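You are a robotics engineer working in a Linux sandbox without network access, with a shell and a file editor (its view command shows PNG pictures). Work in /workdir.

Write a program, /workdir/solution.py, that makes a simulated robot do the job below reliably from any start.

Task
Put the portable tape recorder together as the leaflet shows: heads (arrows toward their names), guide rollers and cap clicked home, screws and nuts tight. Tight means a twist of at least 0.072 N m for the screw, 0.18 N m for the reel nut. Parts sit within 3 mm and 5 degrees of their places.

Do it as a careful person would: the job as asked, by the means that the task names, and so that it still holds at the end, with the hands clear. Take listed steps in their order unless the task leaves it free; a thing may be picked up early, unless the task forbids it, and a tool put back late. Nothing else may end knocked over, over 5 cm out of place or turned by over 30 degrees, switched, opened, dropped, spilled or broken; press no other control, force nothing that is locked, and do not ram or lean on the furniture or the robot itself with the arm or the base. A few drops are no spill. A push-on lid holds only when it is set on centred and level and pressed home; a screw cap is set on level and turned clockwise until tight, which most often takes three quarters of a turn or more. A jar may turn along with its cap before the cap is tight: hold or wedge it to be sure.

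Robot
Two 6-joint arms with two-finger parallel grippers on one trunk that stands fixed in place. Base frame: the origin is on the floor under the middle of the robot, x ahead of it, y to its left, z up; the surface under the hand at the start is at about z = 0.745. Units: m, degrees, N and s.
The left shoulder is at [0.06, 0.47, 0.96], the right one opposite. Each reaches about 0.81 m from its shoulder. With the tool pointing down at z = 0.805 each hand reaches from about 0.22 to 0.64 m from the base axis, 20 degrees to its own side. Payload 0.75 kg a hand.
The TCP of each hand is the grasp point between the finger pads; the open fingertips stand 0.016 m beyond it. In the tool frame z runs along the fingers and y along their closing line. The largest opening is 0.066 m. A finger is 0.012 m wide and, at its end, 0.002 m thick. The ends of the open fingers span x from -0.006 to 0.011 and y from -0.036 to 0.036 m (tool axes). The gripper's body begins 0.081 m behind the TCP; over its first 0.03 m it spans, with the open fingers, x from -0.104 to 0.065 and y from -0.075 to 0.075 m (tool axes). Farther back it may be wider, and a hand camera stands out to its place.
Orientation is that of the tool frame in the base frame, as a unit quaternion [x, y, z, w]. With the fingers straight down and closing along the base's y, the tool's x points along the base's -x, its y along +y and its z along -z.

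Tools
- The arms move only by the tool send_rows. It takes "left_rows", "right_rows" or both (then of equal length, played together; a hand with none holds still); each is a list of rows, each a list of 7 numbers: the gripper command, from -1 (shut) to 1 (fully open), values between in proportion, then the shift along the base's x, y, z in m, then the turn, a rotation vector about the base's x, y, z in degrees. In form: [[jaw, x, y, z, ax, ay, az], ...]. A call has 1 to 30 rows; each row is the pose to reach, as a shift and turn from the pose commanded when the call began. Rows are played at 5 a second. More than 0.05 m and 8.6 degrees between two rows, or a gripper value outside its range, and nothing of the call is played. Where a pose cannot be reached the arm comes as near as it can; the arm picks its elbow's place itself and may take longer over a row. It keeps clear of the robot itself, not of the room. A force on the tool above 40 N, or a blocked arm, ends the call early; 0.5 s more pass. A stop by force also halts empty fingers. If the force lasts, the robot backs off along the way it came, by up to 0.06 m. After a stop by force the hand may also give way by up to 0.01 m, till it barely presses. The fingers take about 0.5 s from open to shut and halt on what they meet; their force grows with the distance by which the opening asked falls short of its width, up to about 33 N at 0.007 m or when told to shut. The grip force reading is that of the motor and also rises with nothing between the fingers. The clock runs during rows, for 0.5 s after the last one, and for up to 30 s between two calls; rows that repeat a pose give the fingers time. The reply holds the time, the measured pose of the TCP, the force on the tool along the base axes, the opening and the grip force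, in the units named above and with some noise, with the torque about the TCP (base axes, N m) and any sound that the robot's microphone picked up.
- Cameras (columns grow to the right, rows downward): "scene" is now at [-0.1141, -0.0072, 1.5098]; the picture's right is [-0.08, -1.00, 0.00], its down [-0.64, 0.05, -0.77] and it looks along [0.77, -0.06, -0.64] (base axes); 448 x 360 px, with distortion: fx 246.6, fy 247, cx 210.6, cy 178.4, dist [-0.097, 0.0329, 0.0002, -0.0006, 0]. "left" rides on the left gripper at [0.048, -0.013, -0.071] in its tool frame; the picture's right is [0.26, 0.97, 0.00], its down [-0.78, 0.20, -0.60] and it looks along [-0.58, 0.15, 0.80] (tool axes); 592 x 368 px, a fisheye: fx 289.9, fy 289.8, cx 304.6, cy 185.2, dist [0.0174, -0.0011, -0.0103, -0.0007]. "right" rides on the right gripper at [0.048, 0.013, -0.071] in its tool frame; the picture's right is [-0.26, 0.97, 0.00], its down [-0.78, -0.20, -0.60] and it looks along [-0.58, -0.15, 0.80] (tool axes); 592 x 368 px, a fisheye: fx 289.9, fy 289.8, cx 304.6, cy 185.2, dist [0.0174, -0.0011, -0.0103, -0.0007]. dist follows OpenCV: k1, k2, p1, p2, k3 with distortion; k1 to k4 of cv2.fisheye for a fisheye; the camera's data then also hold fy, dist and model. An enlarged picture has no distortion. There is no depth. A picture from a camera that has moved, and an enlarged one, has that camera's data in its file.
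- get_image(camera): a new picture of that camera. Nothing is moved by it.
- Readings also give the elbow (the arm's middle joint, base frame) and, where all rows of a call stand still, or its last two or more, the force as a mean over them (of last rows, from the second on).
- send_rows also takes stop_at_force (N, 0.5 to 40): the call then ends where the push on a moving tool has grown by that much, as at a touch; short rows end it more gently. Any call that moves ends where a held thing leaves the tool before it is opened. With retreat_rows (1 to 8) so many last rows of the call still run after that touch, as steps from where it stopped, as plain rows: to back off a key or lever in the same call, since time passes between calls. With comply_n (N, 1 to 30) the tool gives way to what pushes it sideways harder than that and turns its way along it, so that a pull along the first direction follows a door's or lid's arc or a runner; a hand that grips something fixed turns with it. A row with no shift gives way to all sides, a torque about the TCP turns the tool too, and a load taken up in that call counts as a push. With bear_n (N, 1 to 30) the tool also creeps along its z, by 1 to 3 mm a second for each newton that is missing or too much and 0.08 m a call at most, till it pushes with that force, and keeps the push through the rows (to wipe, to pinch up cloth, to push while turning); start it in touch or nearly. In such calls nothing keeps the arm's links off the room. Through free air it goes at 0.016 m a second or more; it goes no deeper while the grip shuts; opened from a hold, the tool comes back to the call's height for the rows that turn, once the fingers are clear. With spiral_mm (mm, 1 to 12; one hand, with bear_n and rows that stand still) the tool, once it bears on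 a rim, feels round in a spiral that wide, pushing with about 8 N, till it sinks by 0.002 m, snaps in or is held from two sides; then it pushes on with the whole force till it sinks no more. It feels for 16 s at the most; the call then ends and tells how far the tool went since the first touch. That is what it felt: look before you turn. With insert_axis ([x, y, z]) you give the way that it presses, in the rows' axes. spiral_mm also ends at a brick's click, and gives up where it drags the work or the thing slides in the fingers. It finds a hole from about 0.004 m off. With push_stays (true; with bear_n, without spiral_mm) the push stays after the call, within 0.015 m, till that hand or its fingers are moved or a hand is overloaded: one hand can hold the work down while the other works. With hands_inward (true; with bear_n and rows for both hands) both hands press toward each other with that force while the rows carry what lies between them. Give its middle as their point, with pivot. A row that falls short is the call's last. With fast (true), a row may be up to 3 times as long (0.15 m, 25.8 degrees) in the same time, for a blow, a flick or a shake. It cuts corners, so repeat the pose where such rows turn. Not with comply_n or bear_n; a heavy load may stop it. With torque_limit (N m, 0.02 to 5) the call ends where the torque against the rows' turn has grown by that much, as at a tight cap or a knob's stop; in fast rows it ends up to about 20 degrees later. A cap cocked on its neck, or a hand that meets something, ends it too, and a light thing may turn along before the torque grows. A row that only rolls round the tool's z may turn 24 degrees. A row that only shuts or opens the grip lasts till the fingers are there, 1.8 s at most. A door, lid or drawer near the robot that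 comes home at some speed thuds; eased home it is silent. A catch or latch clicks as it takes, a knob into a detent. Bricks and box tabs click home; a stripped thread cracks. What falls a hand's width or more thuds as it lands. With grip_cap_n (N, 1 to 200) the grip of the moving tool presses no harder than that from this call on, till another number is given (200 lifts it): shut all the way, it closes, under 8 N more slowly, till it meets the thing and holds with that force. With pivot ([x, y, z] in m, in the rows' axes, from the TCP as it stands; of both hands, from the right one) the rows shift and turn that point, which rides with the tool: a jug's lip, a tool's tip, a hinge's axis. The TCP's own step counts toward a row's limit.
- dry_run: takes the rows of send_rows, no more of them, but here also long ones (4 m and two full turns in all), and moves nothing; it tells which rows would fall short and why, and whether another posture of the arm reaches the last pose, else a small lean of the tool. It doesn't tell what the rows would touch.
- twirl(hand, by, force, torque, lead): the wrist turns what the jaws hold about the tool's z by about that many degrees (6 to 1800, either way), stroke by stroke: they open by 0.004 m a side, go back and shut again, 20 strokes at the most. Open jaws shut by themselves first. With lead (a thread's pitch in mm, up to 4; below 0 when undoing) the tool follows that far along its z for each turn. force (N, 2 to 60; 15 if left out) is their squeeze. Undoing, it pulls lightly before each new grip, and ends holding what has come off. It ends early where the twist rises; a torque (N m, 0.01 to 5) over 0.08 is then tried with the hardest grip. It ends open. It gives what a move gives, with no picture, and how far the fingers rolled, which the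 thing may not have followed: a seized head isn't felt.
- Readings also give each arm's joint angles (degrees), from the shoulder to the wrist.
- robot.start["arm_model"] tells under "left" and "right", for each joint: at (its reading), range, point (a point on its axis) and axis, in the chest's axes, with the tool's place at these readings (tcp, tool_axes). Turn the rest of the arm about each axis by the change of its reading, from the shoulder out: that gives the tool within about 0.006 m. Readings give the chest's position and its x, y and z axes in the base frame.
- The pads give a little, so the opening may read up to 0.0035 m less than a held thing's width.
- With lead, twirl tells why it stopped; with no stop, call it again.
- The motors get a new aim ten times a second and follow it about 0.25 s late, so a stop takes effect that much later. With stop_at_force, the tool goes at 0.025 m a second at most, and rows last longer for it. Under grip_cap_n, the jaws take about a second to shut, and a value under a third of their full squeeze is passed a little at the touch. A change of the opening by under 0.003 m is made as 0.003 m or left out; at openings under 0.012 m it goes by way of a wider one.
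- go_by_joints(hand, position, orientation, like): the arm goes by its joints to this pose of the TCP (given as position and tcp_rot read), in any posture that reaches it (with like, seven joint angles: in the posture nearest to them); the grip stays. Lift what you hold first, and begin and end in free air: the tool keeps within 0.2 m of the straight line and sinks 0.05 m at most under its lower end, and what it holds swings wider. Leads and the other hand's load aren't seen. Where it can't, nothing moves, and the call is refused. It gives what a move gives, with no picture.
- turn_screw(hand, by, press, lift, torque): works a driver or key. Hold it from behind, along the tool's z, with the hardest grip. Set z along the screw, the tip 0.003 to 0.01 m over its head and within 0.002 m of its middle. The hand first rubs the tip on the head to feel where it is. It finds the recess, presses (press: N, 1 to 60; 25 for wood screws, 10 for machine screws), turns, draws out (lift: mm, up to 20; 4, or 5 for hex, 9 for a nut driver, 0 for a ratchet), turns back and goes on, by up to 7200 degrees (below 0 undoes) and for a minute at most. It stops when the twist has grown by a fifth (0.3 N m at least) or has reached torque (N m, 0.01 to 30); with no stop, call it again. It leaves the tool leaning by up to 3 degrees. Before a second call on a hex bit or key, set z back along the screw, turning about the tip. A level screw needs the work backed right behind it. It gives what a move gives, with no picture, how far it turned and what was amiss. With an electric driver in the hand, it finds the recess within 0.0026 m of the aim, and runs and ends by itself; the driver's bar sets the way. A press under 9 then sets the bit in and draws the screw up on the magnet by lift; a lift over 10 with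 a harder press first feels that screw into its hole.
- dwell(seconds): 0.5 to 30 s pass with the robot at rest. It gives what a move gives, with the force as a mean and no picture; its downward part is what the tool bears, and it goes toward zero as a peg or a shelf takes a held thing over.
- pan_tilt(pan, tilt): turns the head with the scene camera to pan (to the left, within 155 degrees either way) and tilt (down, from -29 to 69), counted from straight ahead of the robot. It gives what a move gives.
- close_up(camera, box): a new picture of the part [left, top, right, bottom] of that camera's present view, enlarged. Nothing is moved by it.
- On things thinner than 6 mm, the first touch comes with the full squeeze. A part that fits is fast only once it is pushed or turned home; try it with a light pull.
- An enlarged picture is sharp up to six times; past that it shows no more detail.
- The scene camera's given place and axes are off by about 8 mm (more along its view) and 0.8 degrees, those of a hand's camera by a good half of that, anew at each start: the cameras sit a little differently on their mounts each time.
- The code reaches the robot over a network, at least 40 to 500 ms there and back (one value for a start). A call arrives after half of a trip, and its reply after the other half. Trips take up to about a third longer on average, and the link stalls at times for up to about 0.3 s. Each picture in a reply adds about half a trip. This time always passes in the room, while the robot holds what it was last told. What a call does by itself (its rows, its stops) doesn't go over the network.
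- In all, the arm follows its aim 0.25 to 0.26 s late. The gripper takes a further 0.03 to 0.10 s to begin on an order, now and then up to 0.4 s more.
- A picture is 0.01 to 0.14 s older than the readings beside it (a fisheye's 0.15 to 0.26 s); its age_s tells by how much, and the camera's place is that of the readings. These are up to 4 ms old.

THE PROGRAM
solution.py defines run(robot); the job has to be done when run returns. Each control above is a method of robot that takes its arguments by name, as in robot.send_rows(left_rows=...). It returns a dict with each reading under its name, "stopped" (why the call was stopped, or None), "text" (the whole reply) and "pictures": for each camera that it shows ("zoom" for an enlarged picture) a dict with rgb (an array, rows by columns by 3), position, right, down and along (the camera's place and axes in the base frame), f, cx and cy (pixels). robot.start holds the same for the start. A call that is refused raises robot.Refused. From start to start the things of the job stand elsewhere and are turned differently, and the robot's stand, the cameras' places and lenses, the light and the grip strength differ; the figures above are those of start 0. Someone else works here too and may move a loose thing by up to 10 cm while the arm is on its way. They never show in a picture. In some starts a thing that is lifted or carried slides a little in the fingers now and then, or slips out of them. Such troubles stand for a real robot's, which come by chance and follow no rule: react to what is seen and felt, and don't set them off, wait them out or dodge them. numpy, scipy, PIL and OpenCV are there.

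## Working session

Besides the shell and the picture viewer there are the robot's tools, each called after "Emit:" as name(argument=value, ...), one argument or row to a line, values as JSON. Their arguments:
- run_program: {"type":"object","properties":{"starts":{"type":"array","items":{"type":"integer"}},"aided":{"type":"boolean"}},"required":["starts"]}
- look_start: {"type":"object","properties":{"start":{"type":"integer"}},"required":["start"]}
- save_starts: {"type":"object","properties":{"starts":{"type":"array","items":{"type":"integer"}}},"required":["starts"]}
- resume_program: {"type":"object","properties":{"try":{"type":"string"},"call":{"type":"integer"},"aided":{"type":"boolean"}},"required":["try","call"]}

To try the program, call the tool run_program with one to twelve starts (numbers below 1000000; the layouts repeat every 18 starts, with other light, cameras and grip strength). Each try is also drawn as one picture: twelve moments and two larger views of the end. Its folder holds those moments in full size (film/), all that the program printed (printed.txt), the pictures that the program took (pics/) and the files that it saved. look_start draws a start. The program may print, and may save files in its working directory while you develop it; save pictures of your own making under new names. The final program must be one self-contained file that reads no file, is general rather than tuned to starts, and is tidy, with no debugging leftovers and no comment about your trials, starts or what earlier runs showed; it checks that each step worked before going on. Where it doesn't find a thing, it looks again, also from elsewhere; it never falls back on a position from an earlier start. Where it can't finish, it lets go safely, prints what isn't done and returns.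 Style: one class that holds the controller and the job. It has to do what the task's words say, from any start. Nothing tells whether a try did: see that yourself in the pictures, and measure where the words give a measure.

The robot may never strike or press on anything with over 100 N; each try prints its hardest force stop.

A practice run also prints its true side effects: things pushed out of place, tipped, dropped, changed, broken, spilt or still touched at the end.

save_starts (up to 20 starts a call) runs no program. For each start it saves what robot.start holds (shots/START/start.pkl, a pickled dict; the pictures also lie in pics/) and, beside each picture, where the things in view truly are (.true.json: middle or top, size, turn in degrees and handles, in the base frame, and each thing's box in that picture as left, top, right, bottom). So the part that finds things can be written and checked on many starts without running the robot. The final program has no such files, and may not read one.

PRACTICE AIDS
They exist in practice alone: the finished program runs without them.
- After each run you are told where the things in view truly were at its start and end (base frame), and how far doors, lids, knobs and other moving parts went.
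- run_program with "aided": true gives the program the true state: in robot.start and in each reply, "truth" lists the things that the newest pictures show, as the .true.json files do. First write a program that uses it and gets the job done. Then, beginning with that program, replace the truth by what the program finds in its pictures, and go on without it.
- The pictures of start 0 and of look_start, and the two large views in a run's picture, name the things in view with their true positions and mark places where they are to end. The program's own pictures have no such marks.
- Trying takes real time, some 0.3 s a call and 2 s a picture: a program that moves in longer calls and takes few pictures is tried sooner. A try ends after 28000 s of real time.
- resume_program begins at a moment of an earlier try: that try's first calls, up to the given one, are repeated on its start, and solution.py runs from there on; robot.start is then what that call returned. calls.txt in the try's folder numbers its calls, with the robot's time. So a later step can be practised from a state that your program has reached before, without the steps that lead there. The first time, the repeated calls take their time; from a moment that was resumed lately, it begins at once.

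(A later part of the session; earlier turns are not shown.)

```bash
cd /workdir/runs; grep 'wind\|creep' 029_start144/log.txt | awk '$1>2325 && $1<2570' | cut -c1-130; for s in 147 149 145 153 159 150; do echo == $s; awk '/===== reel nut 15 finish/{f=1} f' 029_start$s/log.txt | grep 'MEASURE\|wind\|STROKE\|MISHAP' | awk '/wind/{printf "%s ",$3} /MEASURE/{sub(/yaw.*/,""); n=split($0,a,/[][ ]+/); printf "<%s> ",a[n-1]} /STROKE|MISHAP/{printf "\n%s\n", $0}' | sed 's/0\.\([0-9][0-9]\)[0-9] /\1 /g'; echo; done
```

```text
  2330     creep False 3 -0.7 -1.4 1.2 | [-6.3  2.1 10.7] 129.8 F [-1. -1.  0.]
  2332     wind 0.080 -0.099 lag [ 0.71 -0.16 -0.95 -0.75  0.79  0.65] gap 26.0 h 0.0 F [-1. -4.  2.]
  2340     creep False 3 -1.1 1.3 3.1 | [-5.3  1.4  8.4] 130.3 F [-10.  -4.   1.]
  2343     wind 0.383 0.177 lag [ 0.5 -0.3 -1.1 -0.6  0.5  1.1] gap 25.4 h 0.11 F [-5. -7.  3.]
  2346     creep True 1 1.7 -0.8 3.5 | [-5.3  1.7 11.3] 130.1 F [-9. -5.  2.]
  2349     wind 0.188 -0.000 lag [ 0.55 -0.13 -0.92 -0.06  0.44  0.32] gap 25.7 h 0.0 F [-4. -6.  5.]
  2352     creep True 1 -0.1 -0.6 3.2 | [-5.3  2.5 11.4] 129.9 F [-9. -4.  1.]
  2355     wind 0.199 0.125 lag [ 0.8 -0.4 -0.2 -0.8  0.3  1.4] gap 25.7 h 0.0 F [-4. -6.  4.]
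  2358     creep True 1 -0.4 -0.2 3.0 | [-5.7  1.8 10.4] 129.9 F [-9. -4.  2.]
  2361     wind 0.215 0.137 lag [ 0.7 -0.6 -0.1 -0.8  0.1  1.6] gap 25.7 h 0.0 F [-6. -6.  4.]
  2369     creep False 3 0.8 1.1 1.5 | [-7.4  1.  11.5] 129.9 F [3. 2. 0.]
  2372     wind 0.211 0.069 lag [ 0.54 -0.64 -0.19 -0.41 -0.12  0.89] gap 25.7 h 0.0 F [-5. -7.  4.]
  2377     creep False 3 -1.5 1.4 2.9 | [-4.8  1.3  9.2] 130.3 F [-9. -6.  1.]
  2380     wind 0.230 0.064 lag [ 0.4 -0.  -1.7  0.1  0.8  0.2] gap 25.7 h 0.0 F [-5. -6.  3.]
  2383     creep True 1 0.6 -1.5 5.2 | [-5.1  2.3 10.6] 129.7 F [-8. -5.  1.]
  2386     wind 0.247 0.090 lag [ 0.7  0.  -1.3 -0.1  0.7  0.6] gap 25.7 h 0.0 F [-5. -6.  3.]
  2389     creep True 1 -1.2 -0.2 1.3 | [-6.   1.7 10.3] 130.1 F [-10.  -5.   0.]
  2392     wind 0.209 0.088 lag [ 0.46 -0.51 -0.3  -0.22 -0.02  0.71] gap 25.7 h 0.0 F [-5. -7.  4.]
  2398     creep True 1 3.1 0.3 2.0 | [-5.8  1.9 11.1] 130.4 F [-2. -1.  1.]
  2401     wind 0.255 0.099 lag [ 0.61 -0.47 -0.22 -0.53 -0.05  0.91] gap 25.7 h 0.0 F [-4. -7.  5.]
  2439     wind 0.240 0.068 lag [ 0.29  0.21 -0.96  0.02  0.74  0.64] gap 25.7 h 0.09 F [-4. -4.  6.]
  2444     creep False 3 0.9 -3.2 -2.8 | [-5.1  2.5 10.6] 130.2 F [-10.  -5.   1.]
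  2447     wind 0.231 0.107 lag [ 0.35 -0.25 -0.77 -0.23  0.46  0.64] gap 25.7 h 0.0 F [-6. -6.  4.]
  2452     creep False 3 1.3 -2.2 1.0 | [-6.8  1.   8.1] 130.4 F [3. 2. 2.]
  2455     wind 0.307 0.084 lag [ 0.7 -0.1 -1.1 -0.4  0.8  0.7] gap 25.4 h 0.0 F [-4. -7.  3.]
  2460     creep False 3 -1.5 1.2 2.2 | [-6.  -0.3  8.2] 130.0 F [-2. -1.  0.]
  2463     wind 0.135 0.046 lag [ 0.6 -0.1 -1.7  0.2  1.2  0. ] gap 25.4 h 0.0 F [-2. -5.  3.]
  2470     creep True 2 0.4 -0.1 2.6 | [-6.   1.7 11.1] 129.9 F [-6. -2.  2.]
  2473     wind 0.201 0.084 lag [ 0.66 -0.54 -0.38 -0.1   0.38  0.53] gap 25.4 h 0.01 F [-3. -5.  3.]
  2478     creep False 3 -0.8 0.3 2.1 | [-5.7  0.9  7.4] 130.2 F [-9. -5.  1.]
  2481     wind 0.187 0.087 lag [ 0.5 -0.3 -1.4 -0.   0.8  0.4] gap 25.4 h 0.0 F [-5. -5.  2.]
  2485     creep True 2 1.4 -0.3 3.5 | [-4.6  1.1  9.3] 130.1 F [3. 2. 1.]
  2488     wind 0.102 0.062 lag [ 0.7 -0.4 -0.8 -0.6  0.3  1.1] gap 25.7 h 0.0 F [-3. -5.  3.]
  2492     creep True 2 -0.2 -0.2 3.1 | [-5.6  1.9 10.1] 130.0 F [-7. -4.  0.]
  2495     wind 0.165 0.125 lag [ 0.7 -0.4 -0.8 -0.6  0.7  1.1] gap 25.7 h 0.0 F [-3. -5.  3.]
  2501     creep True 1 -0.7 -0.2 3.7 | [-5.3  1.1 10.5] 130.3 F [-8. -5.  1.]
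  2504     wind 0.122 0.074 lag [ 0.4 -0.1 -1.1  0.4  0.2 -0.1] gap 25.4 h -0.03 F [-6. -5.  4.]
  2508     creep True 2 0.2 -0.3 3.1 | [-5.1  2.  10.6] 129.8 F [-5. -3.  1.]
  2511     wind 0.168 0.090 lag [ 0.56 -0.42 -0.74 -0.14  0.37  0.56] gap 25.4 h -0.03 F [-5. -5.  2.]
  2515     creep True 2 -0.6 0.6 2.7 | [-5.5  2.   9.7] 130.2 F [-6. -2.  1.]
  2518     wind 0.183 0.048 lag [ 0.34 -0.42 -0.83 -0.05  0.05  0.34] gap 25.4 h -0.03 F [-5. -5.  2.]
  2522     creep True 1 -0.0 0.3 3.1 | [-5.9  1.3 10.2] 130.1 F [-8. -3.  2.]
  2524     wind 0.122 0.029 lag [ 0.4  0.1 -1.8  0.4  0.7 -0. ] gap 25.4 h -0.03 F [-6. -6.  4.]
  2530     creep True 1 -0.4 0.1 2.5 | [-5.3  1.3 11. ] 130.0 F [-8. -5.  1.]
  2533     wind 0.123 0.095 lag [ 0.5  -0.55 -0.38 -0.46  0.09  0.98] gap 25.4 h 0.0 F [-2. -4.  3.]
  2538     creep True 2 2.0 -0.8 3.4 | [-5.1  2.1 10.2] 130.1 F [-4. -2.  1.]
  2540     wind 0.116 0.047 lag [ 0.7  0.1 -1.8  0.1  0.9  0.3] gap 25.4 h 0.0 F [-4. -4.  2.]
  2546     creep False 3 -1.3 0.7 3.3 | [-5.1  1.   7.9] 130.4 F [-5. -3.  1.]
  2548     wind 0.199 0.091 lag [ 0.6 -0.3 -1.2 -0.3  0.6  0.6] gap 25.4 h 0.0 F [-4. -6.  2.]
  2553     creep True 2 0.8 -0.6 2.3 | [-5.6  1.3 10.5] 130.0 F [-6. -2.  1.]
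  2556     wind 0.113 0.034 lag [ 0.49 -0.42 -0.83 -0.08  0.38  0.56] gap 25.4 h 0.0 F [-5. -6.  3.]
  2562     creep True 1 -0.4 0.3 3.3 | [-5.3  1.5 10.8] 130.2 F [-9. -4.  1.]
  2565     wind 0.181 0.120 lag [ 0.5 -0.2 -1.  -0.   0.5  0.4] gap 25.4 h 0.0 F [-3. -5.  3.]
== 147

  1966 STROKE left -60 cost 4.49 tilt 45.05
<5.8> 09 08 09 13 <5.3> 05 03 09 12 <4.5> 06 04 08 05 <3.4> 09 09 08 06 <3.2> 07 11 -01 09 <2.3> 09 06 11 07 <1.8> 07 09 05 09 <1.1> 06 11 10 10 <0.6> 07 07 16 34 <-0.1> 25 23 23 16 <-0.2> 14 17 28 25 <-0.2> 17 <0.> 
  2367 MISHAP reel nut: the reel nut is not tight yet

  2375 STROKE left -60 cost 4.48 tilt 45.06
<-0.1> 27 18 23 18 <-0.3> 17 15 17 17 <-0.1> 24 31 22 22 <-0.2> 26 31 25 <-0.1> 
  2525 MISHAP reel nut: the reel nut is not tight yet

  2533 STROKE left -60 cost 4.48 tilt 45.06
<-0.5> 26 24 23 26 <-0.4> 31 26 <-0.> 
  2610 STROKE right -90 cost 3.02 tilt 40.03
<5.7> 10 09 11 09 <4.9> 09 11 12 11 <3.9> 07 11 03 07 <2.8> 08 12 07 09 <1.9> 05 08 10 10 <0.8> 10 12 06 50 <0.1> 26 23 29 29 <0.> 24 29 29 <0.5> 
== 149

  1829 STROKE left -110 cost 2.19 tilt 29.98
<5.4> 10 10 11 09 <4.2> 05 08 08 09 <3.2> 07 05 07 10 <2.> 05 06 08 08 <1.> 10 09 09 32 <-0.2> 19 27 29 18 <-0.2> 20 <-0.1> 
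  2072 MISHAP reel nut: the reel nut is not tight yet

  2080 STROKE left -110 cost 2.19 tilt 29.99
<-0.4> 22 23 20 20 <-0.> 21 26 23 <-0.2> 
  2162 MISHAP reel nut: the reel nut is not tight yet

  2171 STROKE left -110 cost 2.19 tilt 30.0
<-0.4> 23 26 24 26 <-0.1> 26 25 29 <-0.1> 
  2251 STROKE right -80 cost 3.64 tilt 44.92
<5.7> 11 12 13 13 <4.9> 14 09 14 09 <4.> 17 11 11 12 <3.3> 10 08 13 07 <2.4> 11 10 10 15 <1.5> 07 09 11 14 <0.4> 07 13 39 33 <0.> 41 <0.2> 
== 145

  1791 STROKE left -80 cost 3.19 tilt 40.0
<6.> 09 08 12 10 <5.> 12 13 10 11 <4.2> 07 11 10 12 <3.3> 13 11 08 10 <2.4> 08 13 07 12 <1.5> 12 11 09 14 <0.7> 08 09 61 54 <0.> 52 <-0.1> 
  2072 STROKE right -70 cost 3.93 tilt 44.95
<5.6> 13 07 11 10 <5.2> 07 09 11 11 <4.4> 10 09 14 11 <3.6> 11 11 08 07 <2.9> 12 10 12 13 <2.1> 14 10 10 09 <1.5> 07 10 11 14 <0.6> 09 11 44 46 <0.1> 43 <0.1> 
== 153

  1784 STROKE left -70 cost 5.17 tilt 44.9
<5.4> 10 09 13 09 <5.> 09 08 11 10 <4.2> 09 09 09 09 <3.6> 11 08 06 10 <2.7> 08 10 10 03 <2.1> 12 09 08 11 <1.2> 10 07 08 09 <0.5> 04 10 09 42 <-0.2> 45 46 <-0.2> 
  2080 STROKE right -80 cost 3.21 tilt 40.04
<5.8> 08 09 08 09 <5.> 10 09 03 08 <4.1> 09 11 12 07 <3.2> 09 12 08 10 <2.2> 05 12 11 09 <1.5> 12 11 05 05 <0.4> 10 11 30 53 <0.1> 50 <0.> 
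== 159

  1747 STROKE left -120 cost 2.25 tilt 34.96
<5.6> 13 14 10 13 <4.7> 10 14 10 09 <3.1> 08 13 10 09 <2.> 14 11 06 07 <0.7> 08 30 31 28 <-0.2> 
  1954 STROKE right -70 cost 4.55 tilt 49.95
<6.> 07 09 12 10 <5.2> 10 10 07 10 <4.4> 08 12 12 12 <3.5> 10 09 13 13 <2.8> 15 10 09 12 <2.> 07 12 10 09 <1.2> 08 09 06 11 <0.5> 08 11 40 38 <-0.> 40 <-0.2> 
== 150

  1985 STROKE left -50 cost 6.87 tilt 50.0
<5.9> 09 08 05 13 <5.4> 12 12 10 01 <4.7> 05 06 09 11 <4.> 11 11 09 11 <3.7> 08 07 12 08 <3.1> 12 02 09 13 <2.7> 13 07 09 10 <2.> 10 12 09 09 <1.6> 13 05 10 10 <1.1> 12 06 14 08 <0.5> 06 06 10 09 <-0.> 20 42 23 26 <0.> 25 27 25 22 <-0.1> 27 30 <-0.> 
  2423 STROKE right -70 cost 3.9 tilt 45.04
<5.9> 15 11 11 09 <5.1> 08 09 11 09 <4.1> 13 08 13 08 <3.5> 06 10 10 12 <2.6> 12 10 13 12 <1.8> 12 10 11 14 <1.2> 09 08 06 08 <0.5> 08 13 17 19 <0.> 40 41 42 <0.1> 
```

```bash
cd /workdir; ls; ls runs | tail -15; wc dev/src/*.py dev/main.py; cat dev/src/f_job.py
```

```text
dev
pics
runs
shots
solution.py
start0
028_start58
028_start72
028_start78
029_start144
029_start145
029_start147
029_start148
029_start149
029_start150
029_start153
029_start154
029_start156
029_start158
029_start159
029_start160
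   166    848   6327 dev/src/a_geom.py
   270   1970  14055 dev/src/b_shapes.py
   468   3660  28238 dev/src/c_vision.py
   189   1325  10557 dev/src/d_plan.py
   576   3573  31625 dev/src/e_robot.py
   387   2286  20417 dev/src/f_job.py
  2056  13662 111219 dev/main.py
  4112  27324 222438 total

    # ---- bringing a held part onto its seat

    def over(self, seat, goal, height):
        """The tool's pose that holds the part so high (mm) over its goal; on its way in, over the hole that it passes."""
        aside, mouth = np.zeros(2), seat.pose @ shift(z=seat.clear)
        for thing in self.things:
            if thing.seat and thing.name == seat.through and height > seat.clear - 3:
                aside = 0.7 * (thing.pose @ inv(thing.seat.pose) @ mouth - mouth)[:2, 3] / MM
        return self.recorder() @ shift(*aside, height) @ goal @ inv(self.held.pose)

    def height_above(self, hand, goal):
        """How far (mm) the held part is above its goal."""
        return (self.tool(hand) @ self.held.pose - self.recorder() @ goal)[2, 3] / MM

    def sight_both(self, hand, seat, loose):
        view = self.look(hand)
        self.sight_held(view, loose)
        self.sight_recorder(view)
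        for thing in self.things:
            if thing.seat and thing.name == seat.through:
                self.measure(view, thing)

    def offer(self, hand, seat, goal):
        """Holds the part in line with its seat, just clear of the pin or hole."""
        self.travel(hand, self.over(seat, goal, seat.clear + 20))
        self.offered = SimpleNamespace(thing=self.held, seat=seat, pose=shift(z=seat.rest) @ goal, hand=hand)
        for loose, height, within in ((True, 7, 1), (False, 3, 0.5)):
            self.sight_both(hand, seat, loose)
            self.settle(hand, self.over(seat, goal, seat.clear + height), within, 6)

    def slide(self, hand, seat, goal):
        """Lowers the held part to where it rests. Caught at the mouth, it circles; farther down, it is pushed harder."""
        radii, pushes = [1.2, 2.2, 3], [6, 10, 15]
        for depth in (0.5, 2.8):
            self.creep(hand, self.over(seat, goal, max(seat.clear - depth, seat.rest)), 0.6, 4)
        while (height := self.height_above(hand, goal)) > seat.rest + 1:
            self.check_grip(hand, self.held)
            self.follow(hand, line(self.over(seat, goal, height), self.over(seat, goal, max(height - 5, seat.rest - 3)), 2))
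            now = self.height_above(hand, goal)
            if now > max(height - 1.5, seat.rest + 1):
                if now > seat.clear - 4 and radii:
                    circle = disc(radii.pop(0), corners=8)
                    self.follow(hand, [shift(*spot) @ self.over(seat, goal, now - 1) for spot in (*circle / 2, *circle, (0, 0))], pushes=3)
                elif now <= seat.clear - 4 and pushes:
                    self.follow(hand, [self.over(seat, goal, now - 1)] * 3, pushes=pushes.pop(0))
                else:
                    return now < seat.rest + 3.5
        return True

    def press(self, hand, most):
        """Pushes straight down ever harder, till a snap is heard."""
        aim = self.tool(hand)
        for push in np.linspace(10, most, 5):
            if self.snapped or self.follow(hand, [aim] * 3, pushes=push - np.array([4, 2, 0])):
                break
            aim[2, 3] = self.tool(hand)[2, 3]
        self.follow(hand, [self.tool(hand)] * 2)
        return self.snapped

    def press_in(self, hand, seat, goal):
        """Presses the held part into its catch, setting it straight before each push; False if it stands on the rim."""
        for most in (26, 30, 34):
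            self.sight_both(hand, seat, most > 26)
            if most > 26 and self.height_above(hand, goal) > seat.clear - 2:
                return False
            self.settle(hand, self.over(seat, goal, min(self.height_above(hand, goal), seat.rest)), 0.7, 4)
            self.held.latched = self.press(hand, most)
            if self.held.latched:
                break
        if self.held.latched and self.held.kind.period == 360:
            self.sight_both(hand, seat, True)
            self.follow(hand, [self.over(seat, goal, self.height_above(hand, goal))] * 4, pushes=(4, 4, 8, 12))
        return True

    def swing(self, hand, seat, by, drop=0, push=0):
        """Turns the gripped part about its seat's axis."""
        start, centre = self.tool(hand), (self.recorder() @ seat.pose)[:3, 3]
        shares = np.linspace(0, 1, int(abs(by) / 8) + 3)[1:]
        self.follow(hand, [shift(z=-drop * share) @ swung(start, centre, by * share) for share in shares], pushes=push)

    def insert(self, seat):
        """Fetches a part and slides it onto its seat; there it is clicked in, or started on its thread."""
        hand, goal = self.fetch(seat)
        thing, self.snapped = self.held, False
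        clicks = seat.task == "click" and (thing.kind.period < 360 or abs(yaw_of(goal)) < 15)
        for _ in range(3):
            self.offer(hand, seat, goal)
            if self.slide(hand, seat, goal) and (not clicks or self.press_in(hand, seat, goal)):
                break
            self.lift(hand, seat.clear + 5 - self.height_above(hand, goal))
        else:
            raise Mishap(f"the {seat.name} does not go onto its place")
        if seat.task == "screw":
            self.swing(hand, seat, -50, 1, 4)
        self.follow(hand, [self.tool(hand)])
        self.release(hand)
        thing.pose, thing.seat = inv(self.recorder()) @ thing.pose, seat
        self.inspect(hand, thing)
        self.leg, self.offered, self.barred = None, None, []

    # ---- working on a part that is on its seat

    def height_of(self, thing):
        return (thing.pose - thing.seat.pose)[2, 3] / MM

    def upright(self, thing):
        """The pose in the world that a fitted part has when it stands straight on its seat."""
        yaw = yaw_of(thing.pose) * (thing.kind.period > 90)
        return self.recorder() @ thing.seat.pose @ shift(z=self.height_of(thing)) @ turn("z", yaw)

    def measure(self, view, thing):
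        """Measures how a part sits on its seat; False if it does not show there."""
        part, guess, loose = thing.kind, self.upright(thing), 1.5 if thing.name == "head cover" else 0.5
        self.restated(view, thing)
        found = fit(view, part.shape, guess, spread((loose, loose, 2), (loose ** -1, loose ** -1, 5)), 4)
        if thing.seat.task == "click" and part.period == 360 and not thing.latched:
            self.paint(view, view.hand)
            found = find(view, part, [np.eye(4)], guess[:3, 3], 0.002, ((1, 1, 2), (5, 5, 6)), 2)
        pose = inv(self.recorder()) @ found.pose
        shows = (found.score > (0.25 if thing.name == "screw" or thing.latched else 0.42)
                 and np.linalg.norm((pose - thing.seat.pose)[:2, 3]) < 4 * MM and tilt_of(pose) < 14)
        if shows:
            thing.pose = pose
        return shows

    def inspect(self, hand, thing):
        """Looks at a part on its seat. One that is not there is struck off."""
        view = self.look(hand)
        self.sight_recorder(view)
        if not self.measure(view, thing):
            self.offered = SimpleNamespace(thing=thing, seat=thing.seat, pose=thing.pose, hand=hand)
            self.things = [other for other in self.things if other is not thing]
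            raise Mishap(f"the {thing.name} does not show on its place")

    def plan_stroke(self, thing, pose, penalty):
        stroke = best_stroke(thing.kind, pose, self.reliefs(thing), penalty, thing.kind.period < 90)
        if not np.isfinite(stroke.cost):
            raise Mishap(f"the {thing.name} cannot be gripped on its place")
        return stroke

    def clasp(self, thing, stroke):
        """Grips a fitted part."""
        hand = stroke.hand
        self.travel(hand, shift(z=22) @ self.upright(thing) @ stroke.grasp, min(thing.kind.width + 9, 66))
        self.inspect(hand, thing)
        self.settle(hand, shift(z=8) @ self.upright(thing) @ stroke.grasp, 0.8)
        self.settle(hand, self.upright(thing) @ stroke.grasp, 0.7, 4)
        self.grip(hand, 0)
        self.check_grip(hand, thing)

    def unclasp(self, hand, thing):
        self.grip(hand, min(thing.kind.width + 9, 66))
        self.lift(hand, 22)
        self.inspect(hand, thing)

    def set_home(self, thing):
        """Sees that a loosely fitting part is all the way down."""
        if self.height_of(thing) > 2.5:
            stroke = self.plan_stroke(thing, self.upright(thing), abs(TURNS))
            self.clasp(thing, stroke)
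            self.follow(stroke.hand, line(self.tool(stroke.hand), shift(z=-self.height_of(thing)) @ self.tool(stroke.hand), 1), pushes=6)
            thing.pose[2, 3] = thing.seat.pose[2, 3] + MM
            self.unclasp(stroke.hand, thing)
        if self.height_of(thing) > 2.8:
            raise Mishap(f"the {thing.name} does not go all the way down")

    def aim_head(self, thing):
        """Turns a head's arrow toward its name, or as far that way as the hand can; once there, presses it home."""
        left = abs(wrapped(yaw_of(thing.pose) + TURNS))
        stroke = self.plan_stroke(thing, self.upright(thing), left / 40 + 2 * (left > 7) + abs(TURNS) / 500)
        self.clasp(thing, stroke)
        left, self.snapped = wrapped(yaw_of(thing.pose) + stroke.by), False
        by = stroke.by - left * (abs(left) < 12)
        self.swing(stroke.hand, thing.seat, by + np.sign(by), 0, 2)
        thing.pose = thing.pose @ turn("z", by)
        if abs(left) < 12 and not thing.latched and self.press(stroke.hand, 32):
            thing.latched, thing.pose[2, 3] = True, thing.seat.pose[2, 3]
        self.unclasp(stroke.hand, thing)

    def push_home(self, thing):
        """Presses on a part from above with the fingertips."""
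        gap = 14 if thing.name == "guide roller" else 1
        top = shift(z=corners_of(thing.kind.shape)[:, 2].max() / MM)
        grasps = tools_for((top @ turn("z", np.arange(0, 360, 10)))[:, None], LEANS, 0.01).reshape(-1, 4, 4)
        tools = shift(z=2) @ self.upright(thing) @ grasps
        costs = np.array([tool_costs(hand, tools, self.reliefs(), gap, push=CLICK) for hand in HANDS])
        if not np.isfinite(costs.min()):
            raise Mishap(f"the top of the {thing.name} is out of reach")
        hand, grasp, self.snapped = HANDS[costs.min(1).argmin()], grasps[costs.min(0).argmin()], False
        self.travel(hand, shift(z=20) @ self.upright(thing) @ grasp, 40)
        self.inspect(hand, thing)
        self.settle(hand, shift(z=4) @ self.upright(thing) @ grasp, 0.8, gap=gap)
        self.creep(hand, shift(z=-2) @ self.upright(thing) @ grasp, 0.8)
        if self.press(hand, 22 if thing.latched else 37):
            thing.latched, thing.pose[2, 3] = True, thing.seat.pose[2, 3]
        self.lift(hand, 22)
        self.grip(hand, 40)
        self.inspect(hand, thing)

    def click(self, thing):
        """Sees that a part is clicked home, and that a head's arrow points at its name. A part that stays down after
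        two of the hardest pushes is home, even if its snap was not heard."""
        head, twists, pushes = thing.kind.period == 360, 0, 0
        while twists + pushes < 6:
            askew = abs(wrapped(yaw_of(thing.pose))) * head
            thing.latched |= pushes > 1 and askew < 10 and self.height_of(thing) < 1.5
            aimed = askew < (2.5 if twists < 2 else 4)
            if thing.latched and aimed and (pushes or head * tilt_of(thing.pose) < 2):
                return
            if thing.latched and not aimed or head and not thing.latched and (askew > 10 or twists < pushes):
                self.aim_head(thing)
                twists += 1
            else:
                self.push_home(thing)
                pushes += 1
        raise Mishap(f"the {thing.name} does not click home")

    def twist_on(self, hand, seat):
        """The clockwise twist (N m) that the hand exerts about a seat's axis."""
        lever = self.tool(hand)[:3, 3] - (self.recorder() @ seat.pose)[:3, 3]
        return (self.reply[hand + "_moment"] + np.cross(lever, self.reply[hand + "_ft_force"]))[2]

    def tighten(self, thing):
        """Turns a screw or nut clockwise, stroke by stroke, till it is down and the fingers slip on it or roll off it.
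        If they never tell so, it has been turned on well past the length of its thread."""
        seat, (lowest, slip) = thing.seat, (0.9, 0.15) if thing.name == "screw" else (0, 0.26)
        stroke = self.plan_stroke(thing, self.recorder() @ seat.pose, np.where(TURNS < 0, 200 / abs(TURNS + 0.01), np.inf))
        hand, angles = stroke.hand, np.linspace(0, stroke.by, 2 * int(-stroke.by / 16) + 3)

        def tool(angle, up=0):
            return shift(z=up + max(lowest - self.height_of(thing), 0)) @ self.upright(thing) @ turn("z", angle) @ stroke.grasp

        self.clasp(thing, stroke)
        advance, left, stiff = -stroke.by / 360 * seat.pitch, seat.rest + 2, 0
        for count in itertools.count(1):
            left = min(left, self.height_of(thing) + 2.5)
            thing.pose[2, 3] -= np.clip(self.height_of(thing), 0, advance) * MM
            lost = self.follow(hand, [tool(angle) for angle in angles[1:]], 0, pushes=2)
            if self.holds(hand, thing):
                left, stiff = left - advance, (stiff + 1) * (self.twist_on(hand, seat) > slip and self.height_of(thing) < 1.5)
            elif lost and self.height_of(thing) < 0.7 and np.degrees(np.linalg.norm(apart(tool(0), self.tool(hand))[3:])) > -stroke.by / 2:
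                left, stiff = left - advance / 2, stiff + 0.5
            if left < 0 or stiff > 2 or count * advance > seat.rest + 5:
                break
            self.glide(hand, [tool(angle, 5) for angle in angles[::-2]] + [tool(0, 3)] * 2, thing.kind.width + 12, fast=True)
            if count % 4 == 0:
                self.inspect(hand, thing)
            self.creep(hand, tool(0), 1, 3)
        self.unclasp(hand, thing)
        if self.height_of(thing) > 2 or not stiff and (left > 0 or thing.name == "reel nut"):
            raise Mishap(f"the {thing.name} is not tight yet")

    # ---- bringing the recorder within reach

    def berth(self):
        """A pose nearer to the robot and square to it, to which only loose parts are in the recorder's way; None if there is none."""
        here = self.recorder()
        fixed = [body for thing in self.things if thing.name in CLUTTER for body in placed(thing.kind.shape, thing.pose)]
        relief, way = reliefs_of(self.floor, fixed)[1], -unit(here[:2, 3])
        for length in np.arange(np.clip(np.hypot(*here[:2, 3]) / MM - 520, 25, 130), 5, -5):
            berth = shift(*way * length) @ here @ turn("z", -wrapped(yaw_of(here), 90))
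            outline = carry(berth, level(np.vstack([np.linspace((-150, y), (150, y), 60) for y in (-117, 105)]), 0))
            if np.percentile(heights_at(relief, outline), 90) < TABLE + 3 * MM:
                return berth
        return None

    def clear_way(self, berth):
        """Sets aside the parts that the recorder would run into, or come too near to."""
        case = np.vstack([level(oblong(-150, 150, -117, 105), z) for z in (-69, 4)])
        swept = lump(np.vstack([carry(self.recorder(), case), carry(berth, case)]))
        arrived = reliefs_of(self.floor * 0, placed(RECORDER.shape, shift(x=-20) @ berth))[2]
        for thing in [thing for thing in self.things if thing.name in KINDS and not thing.seat]:
            if heights_at(arrived, carry(thing.pose, footprint(thing.kind))).any():
                later = reliefs_of(self.floor, self.scenery(thing) + swept)
                spots = np.concatenate(parking_poses(thing.kind, later[0], self.bare))
                for _ in range(3):
                    leg = first_leg(thing.kind, thing.pose, spots, grasp_costs(thing.kind, spots, later), self.reliefs(thing))
                    if np.isfinite(leg.cost) and self.take(thing, leg):
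                        self.put_down(leg.hand, leg.end)
                        break
        self.leg = None

    def tow(self, berth):
        """Draws the recorder along the table with both hands, by a pair of its pins."""
        pins = pin_grasps(self.recorder(), self.reliefs())
        if not np.isfinite(pins.cost):
            raise Mishap("the recorder's pins are out of reach")
        for hand, grasp in pins.grasps.items():
            self.travel(hand, shift(z=30) @ self.recorder() @ grasp, 24, hand == HANDS[0])
            self.sight_recorder(self.look(hand))
            self.settle(hand, self.recorder() @ grasp, 1, 5)
            self.grip(hand, 0)
            if self.gap(hand) < 2:
                raise Mishap("the pin is not between the fingers")
        ways = {hand: ((berth - self.recorder()) @ grasp)[:3, 3] for hand, grasp in pins.grasps.items()}
        self.play({hand: [frame(origin=share * (way + TOW_LAG * unit(way))) @ tool_at(hand, self.arms[hand].aim)
                          for share in np.linspace(0, 1, 31)[1:]] for hand, way in ways.items()})
        for hand in HANDS:
            self.follow(hand, [self.tool(hand)])
        for hand in HANDS:
            self.grip(hand, 24)
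            self.lift(hand, 35)

    def draw_nearer(self):
        """Brings the recorder's seats within easy reach, as far as there is room."""
        for _ in range(4):
            berth = None if within_reach(self.recorder(), self.floor) else self.berth()
            if berth is None:
                break
            self.clear_way(berth)
            self.tow(berth)
            self.survey()
        self.moored = True

    # ---- the job

    def next_seat(self):
        """The first seat in the leaflet's order that needs work. Screws and nuts are started in pairs, then tightened."""
        for step in LEAFLET:
            unfinished = [seat for seat in step if not (self.thing_on(seat) and self.thing_on(seat).done)]
            if unfinished:
                return min(unfinished, key=lambda seat: seat.task == "screw" and bool(self.thing_on(seat)))
        return None

    def advance(self, seat):
        thing = self.thing_on(seat)
        if thing:
            {"set": self.set_home, "click": self.click, "screw": self.tighten}[seat.task](thing)
            thing.done = True
        elif self.moored:
            self.insert(seat)
        else:
            self.draw_nearer()

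    def let_go(self):
        """Puts what is held back where it was taken, and opens and raises the hands."""
        if self.held and self.holds(self.leg.hand, self.held):
            self.offered = None
            with suppress(Mishap):
                self.lift(self.leg.hand, 40)
                self.put_down(self.leg.hand, self.leg.start)
        self.things, self.held = [thing for thing in self.things if thing is not self.held], None
        for hand in HANDS:
            if not self.arms[hand].parked:
                self.grip(hand, min(self.gap(hand) + 10, 66))
                self.follow(hand, line(self.tool(hand), shift(z=30) @ self.tool(hand), 7))

    def recover(self):
        """Frees the hands and takes stock. A part that was lost over its seat may have landed on it."""
        self.let_go()
        self.barred += [self.leg] * bool(self.leg)
        offered, self.offered, self.leg = self.offered, None, None
        if offered:
            thing = offered.thing
            thing.seat, thing.pose = offered.seat, offered.pose
            self.things = [other for other in self.things if other is not thing] + [thing]
            with suppress(Mishap):
                self.hover(offered.hand, self.pose_of(thing)[:3, 3], backs=(70, 100))
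                self.inspect(offered.hand, thing)
            self.offered = None
        self.survey()

    def run(self):
        """Works through the leaflet. After a mishap it takes stock and goes on from what it then finds."""
        self.reply = self.robot.pan_tilt(pan=0, tilt=48)
        mishaps, shaken = Counter(), True
        while (seat := self.next_seat()) and mishaps[id(seat)] < 8:
            try:
                if shaken:
                    self.recover()
                else:
                    self.advance(seat)
                shaken = False
            except (Mishap, self.robot.Refused, ValueError) as mishap:
                print(f"{seat.name}: {mishap}")
                mishaps[id(seat)] += 1
                shaken = True
        if self.next_seat():
            self.let_go()
            print("Not done:", ", ".join(seat.name for seat in SEATS if not (self.thing_on(seat) and self.thing_on(seat).done)))
        for hand in HANDS:
            self.park(hand)


def run(robot):
    Assembler(robot).run()
```

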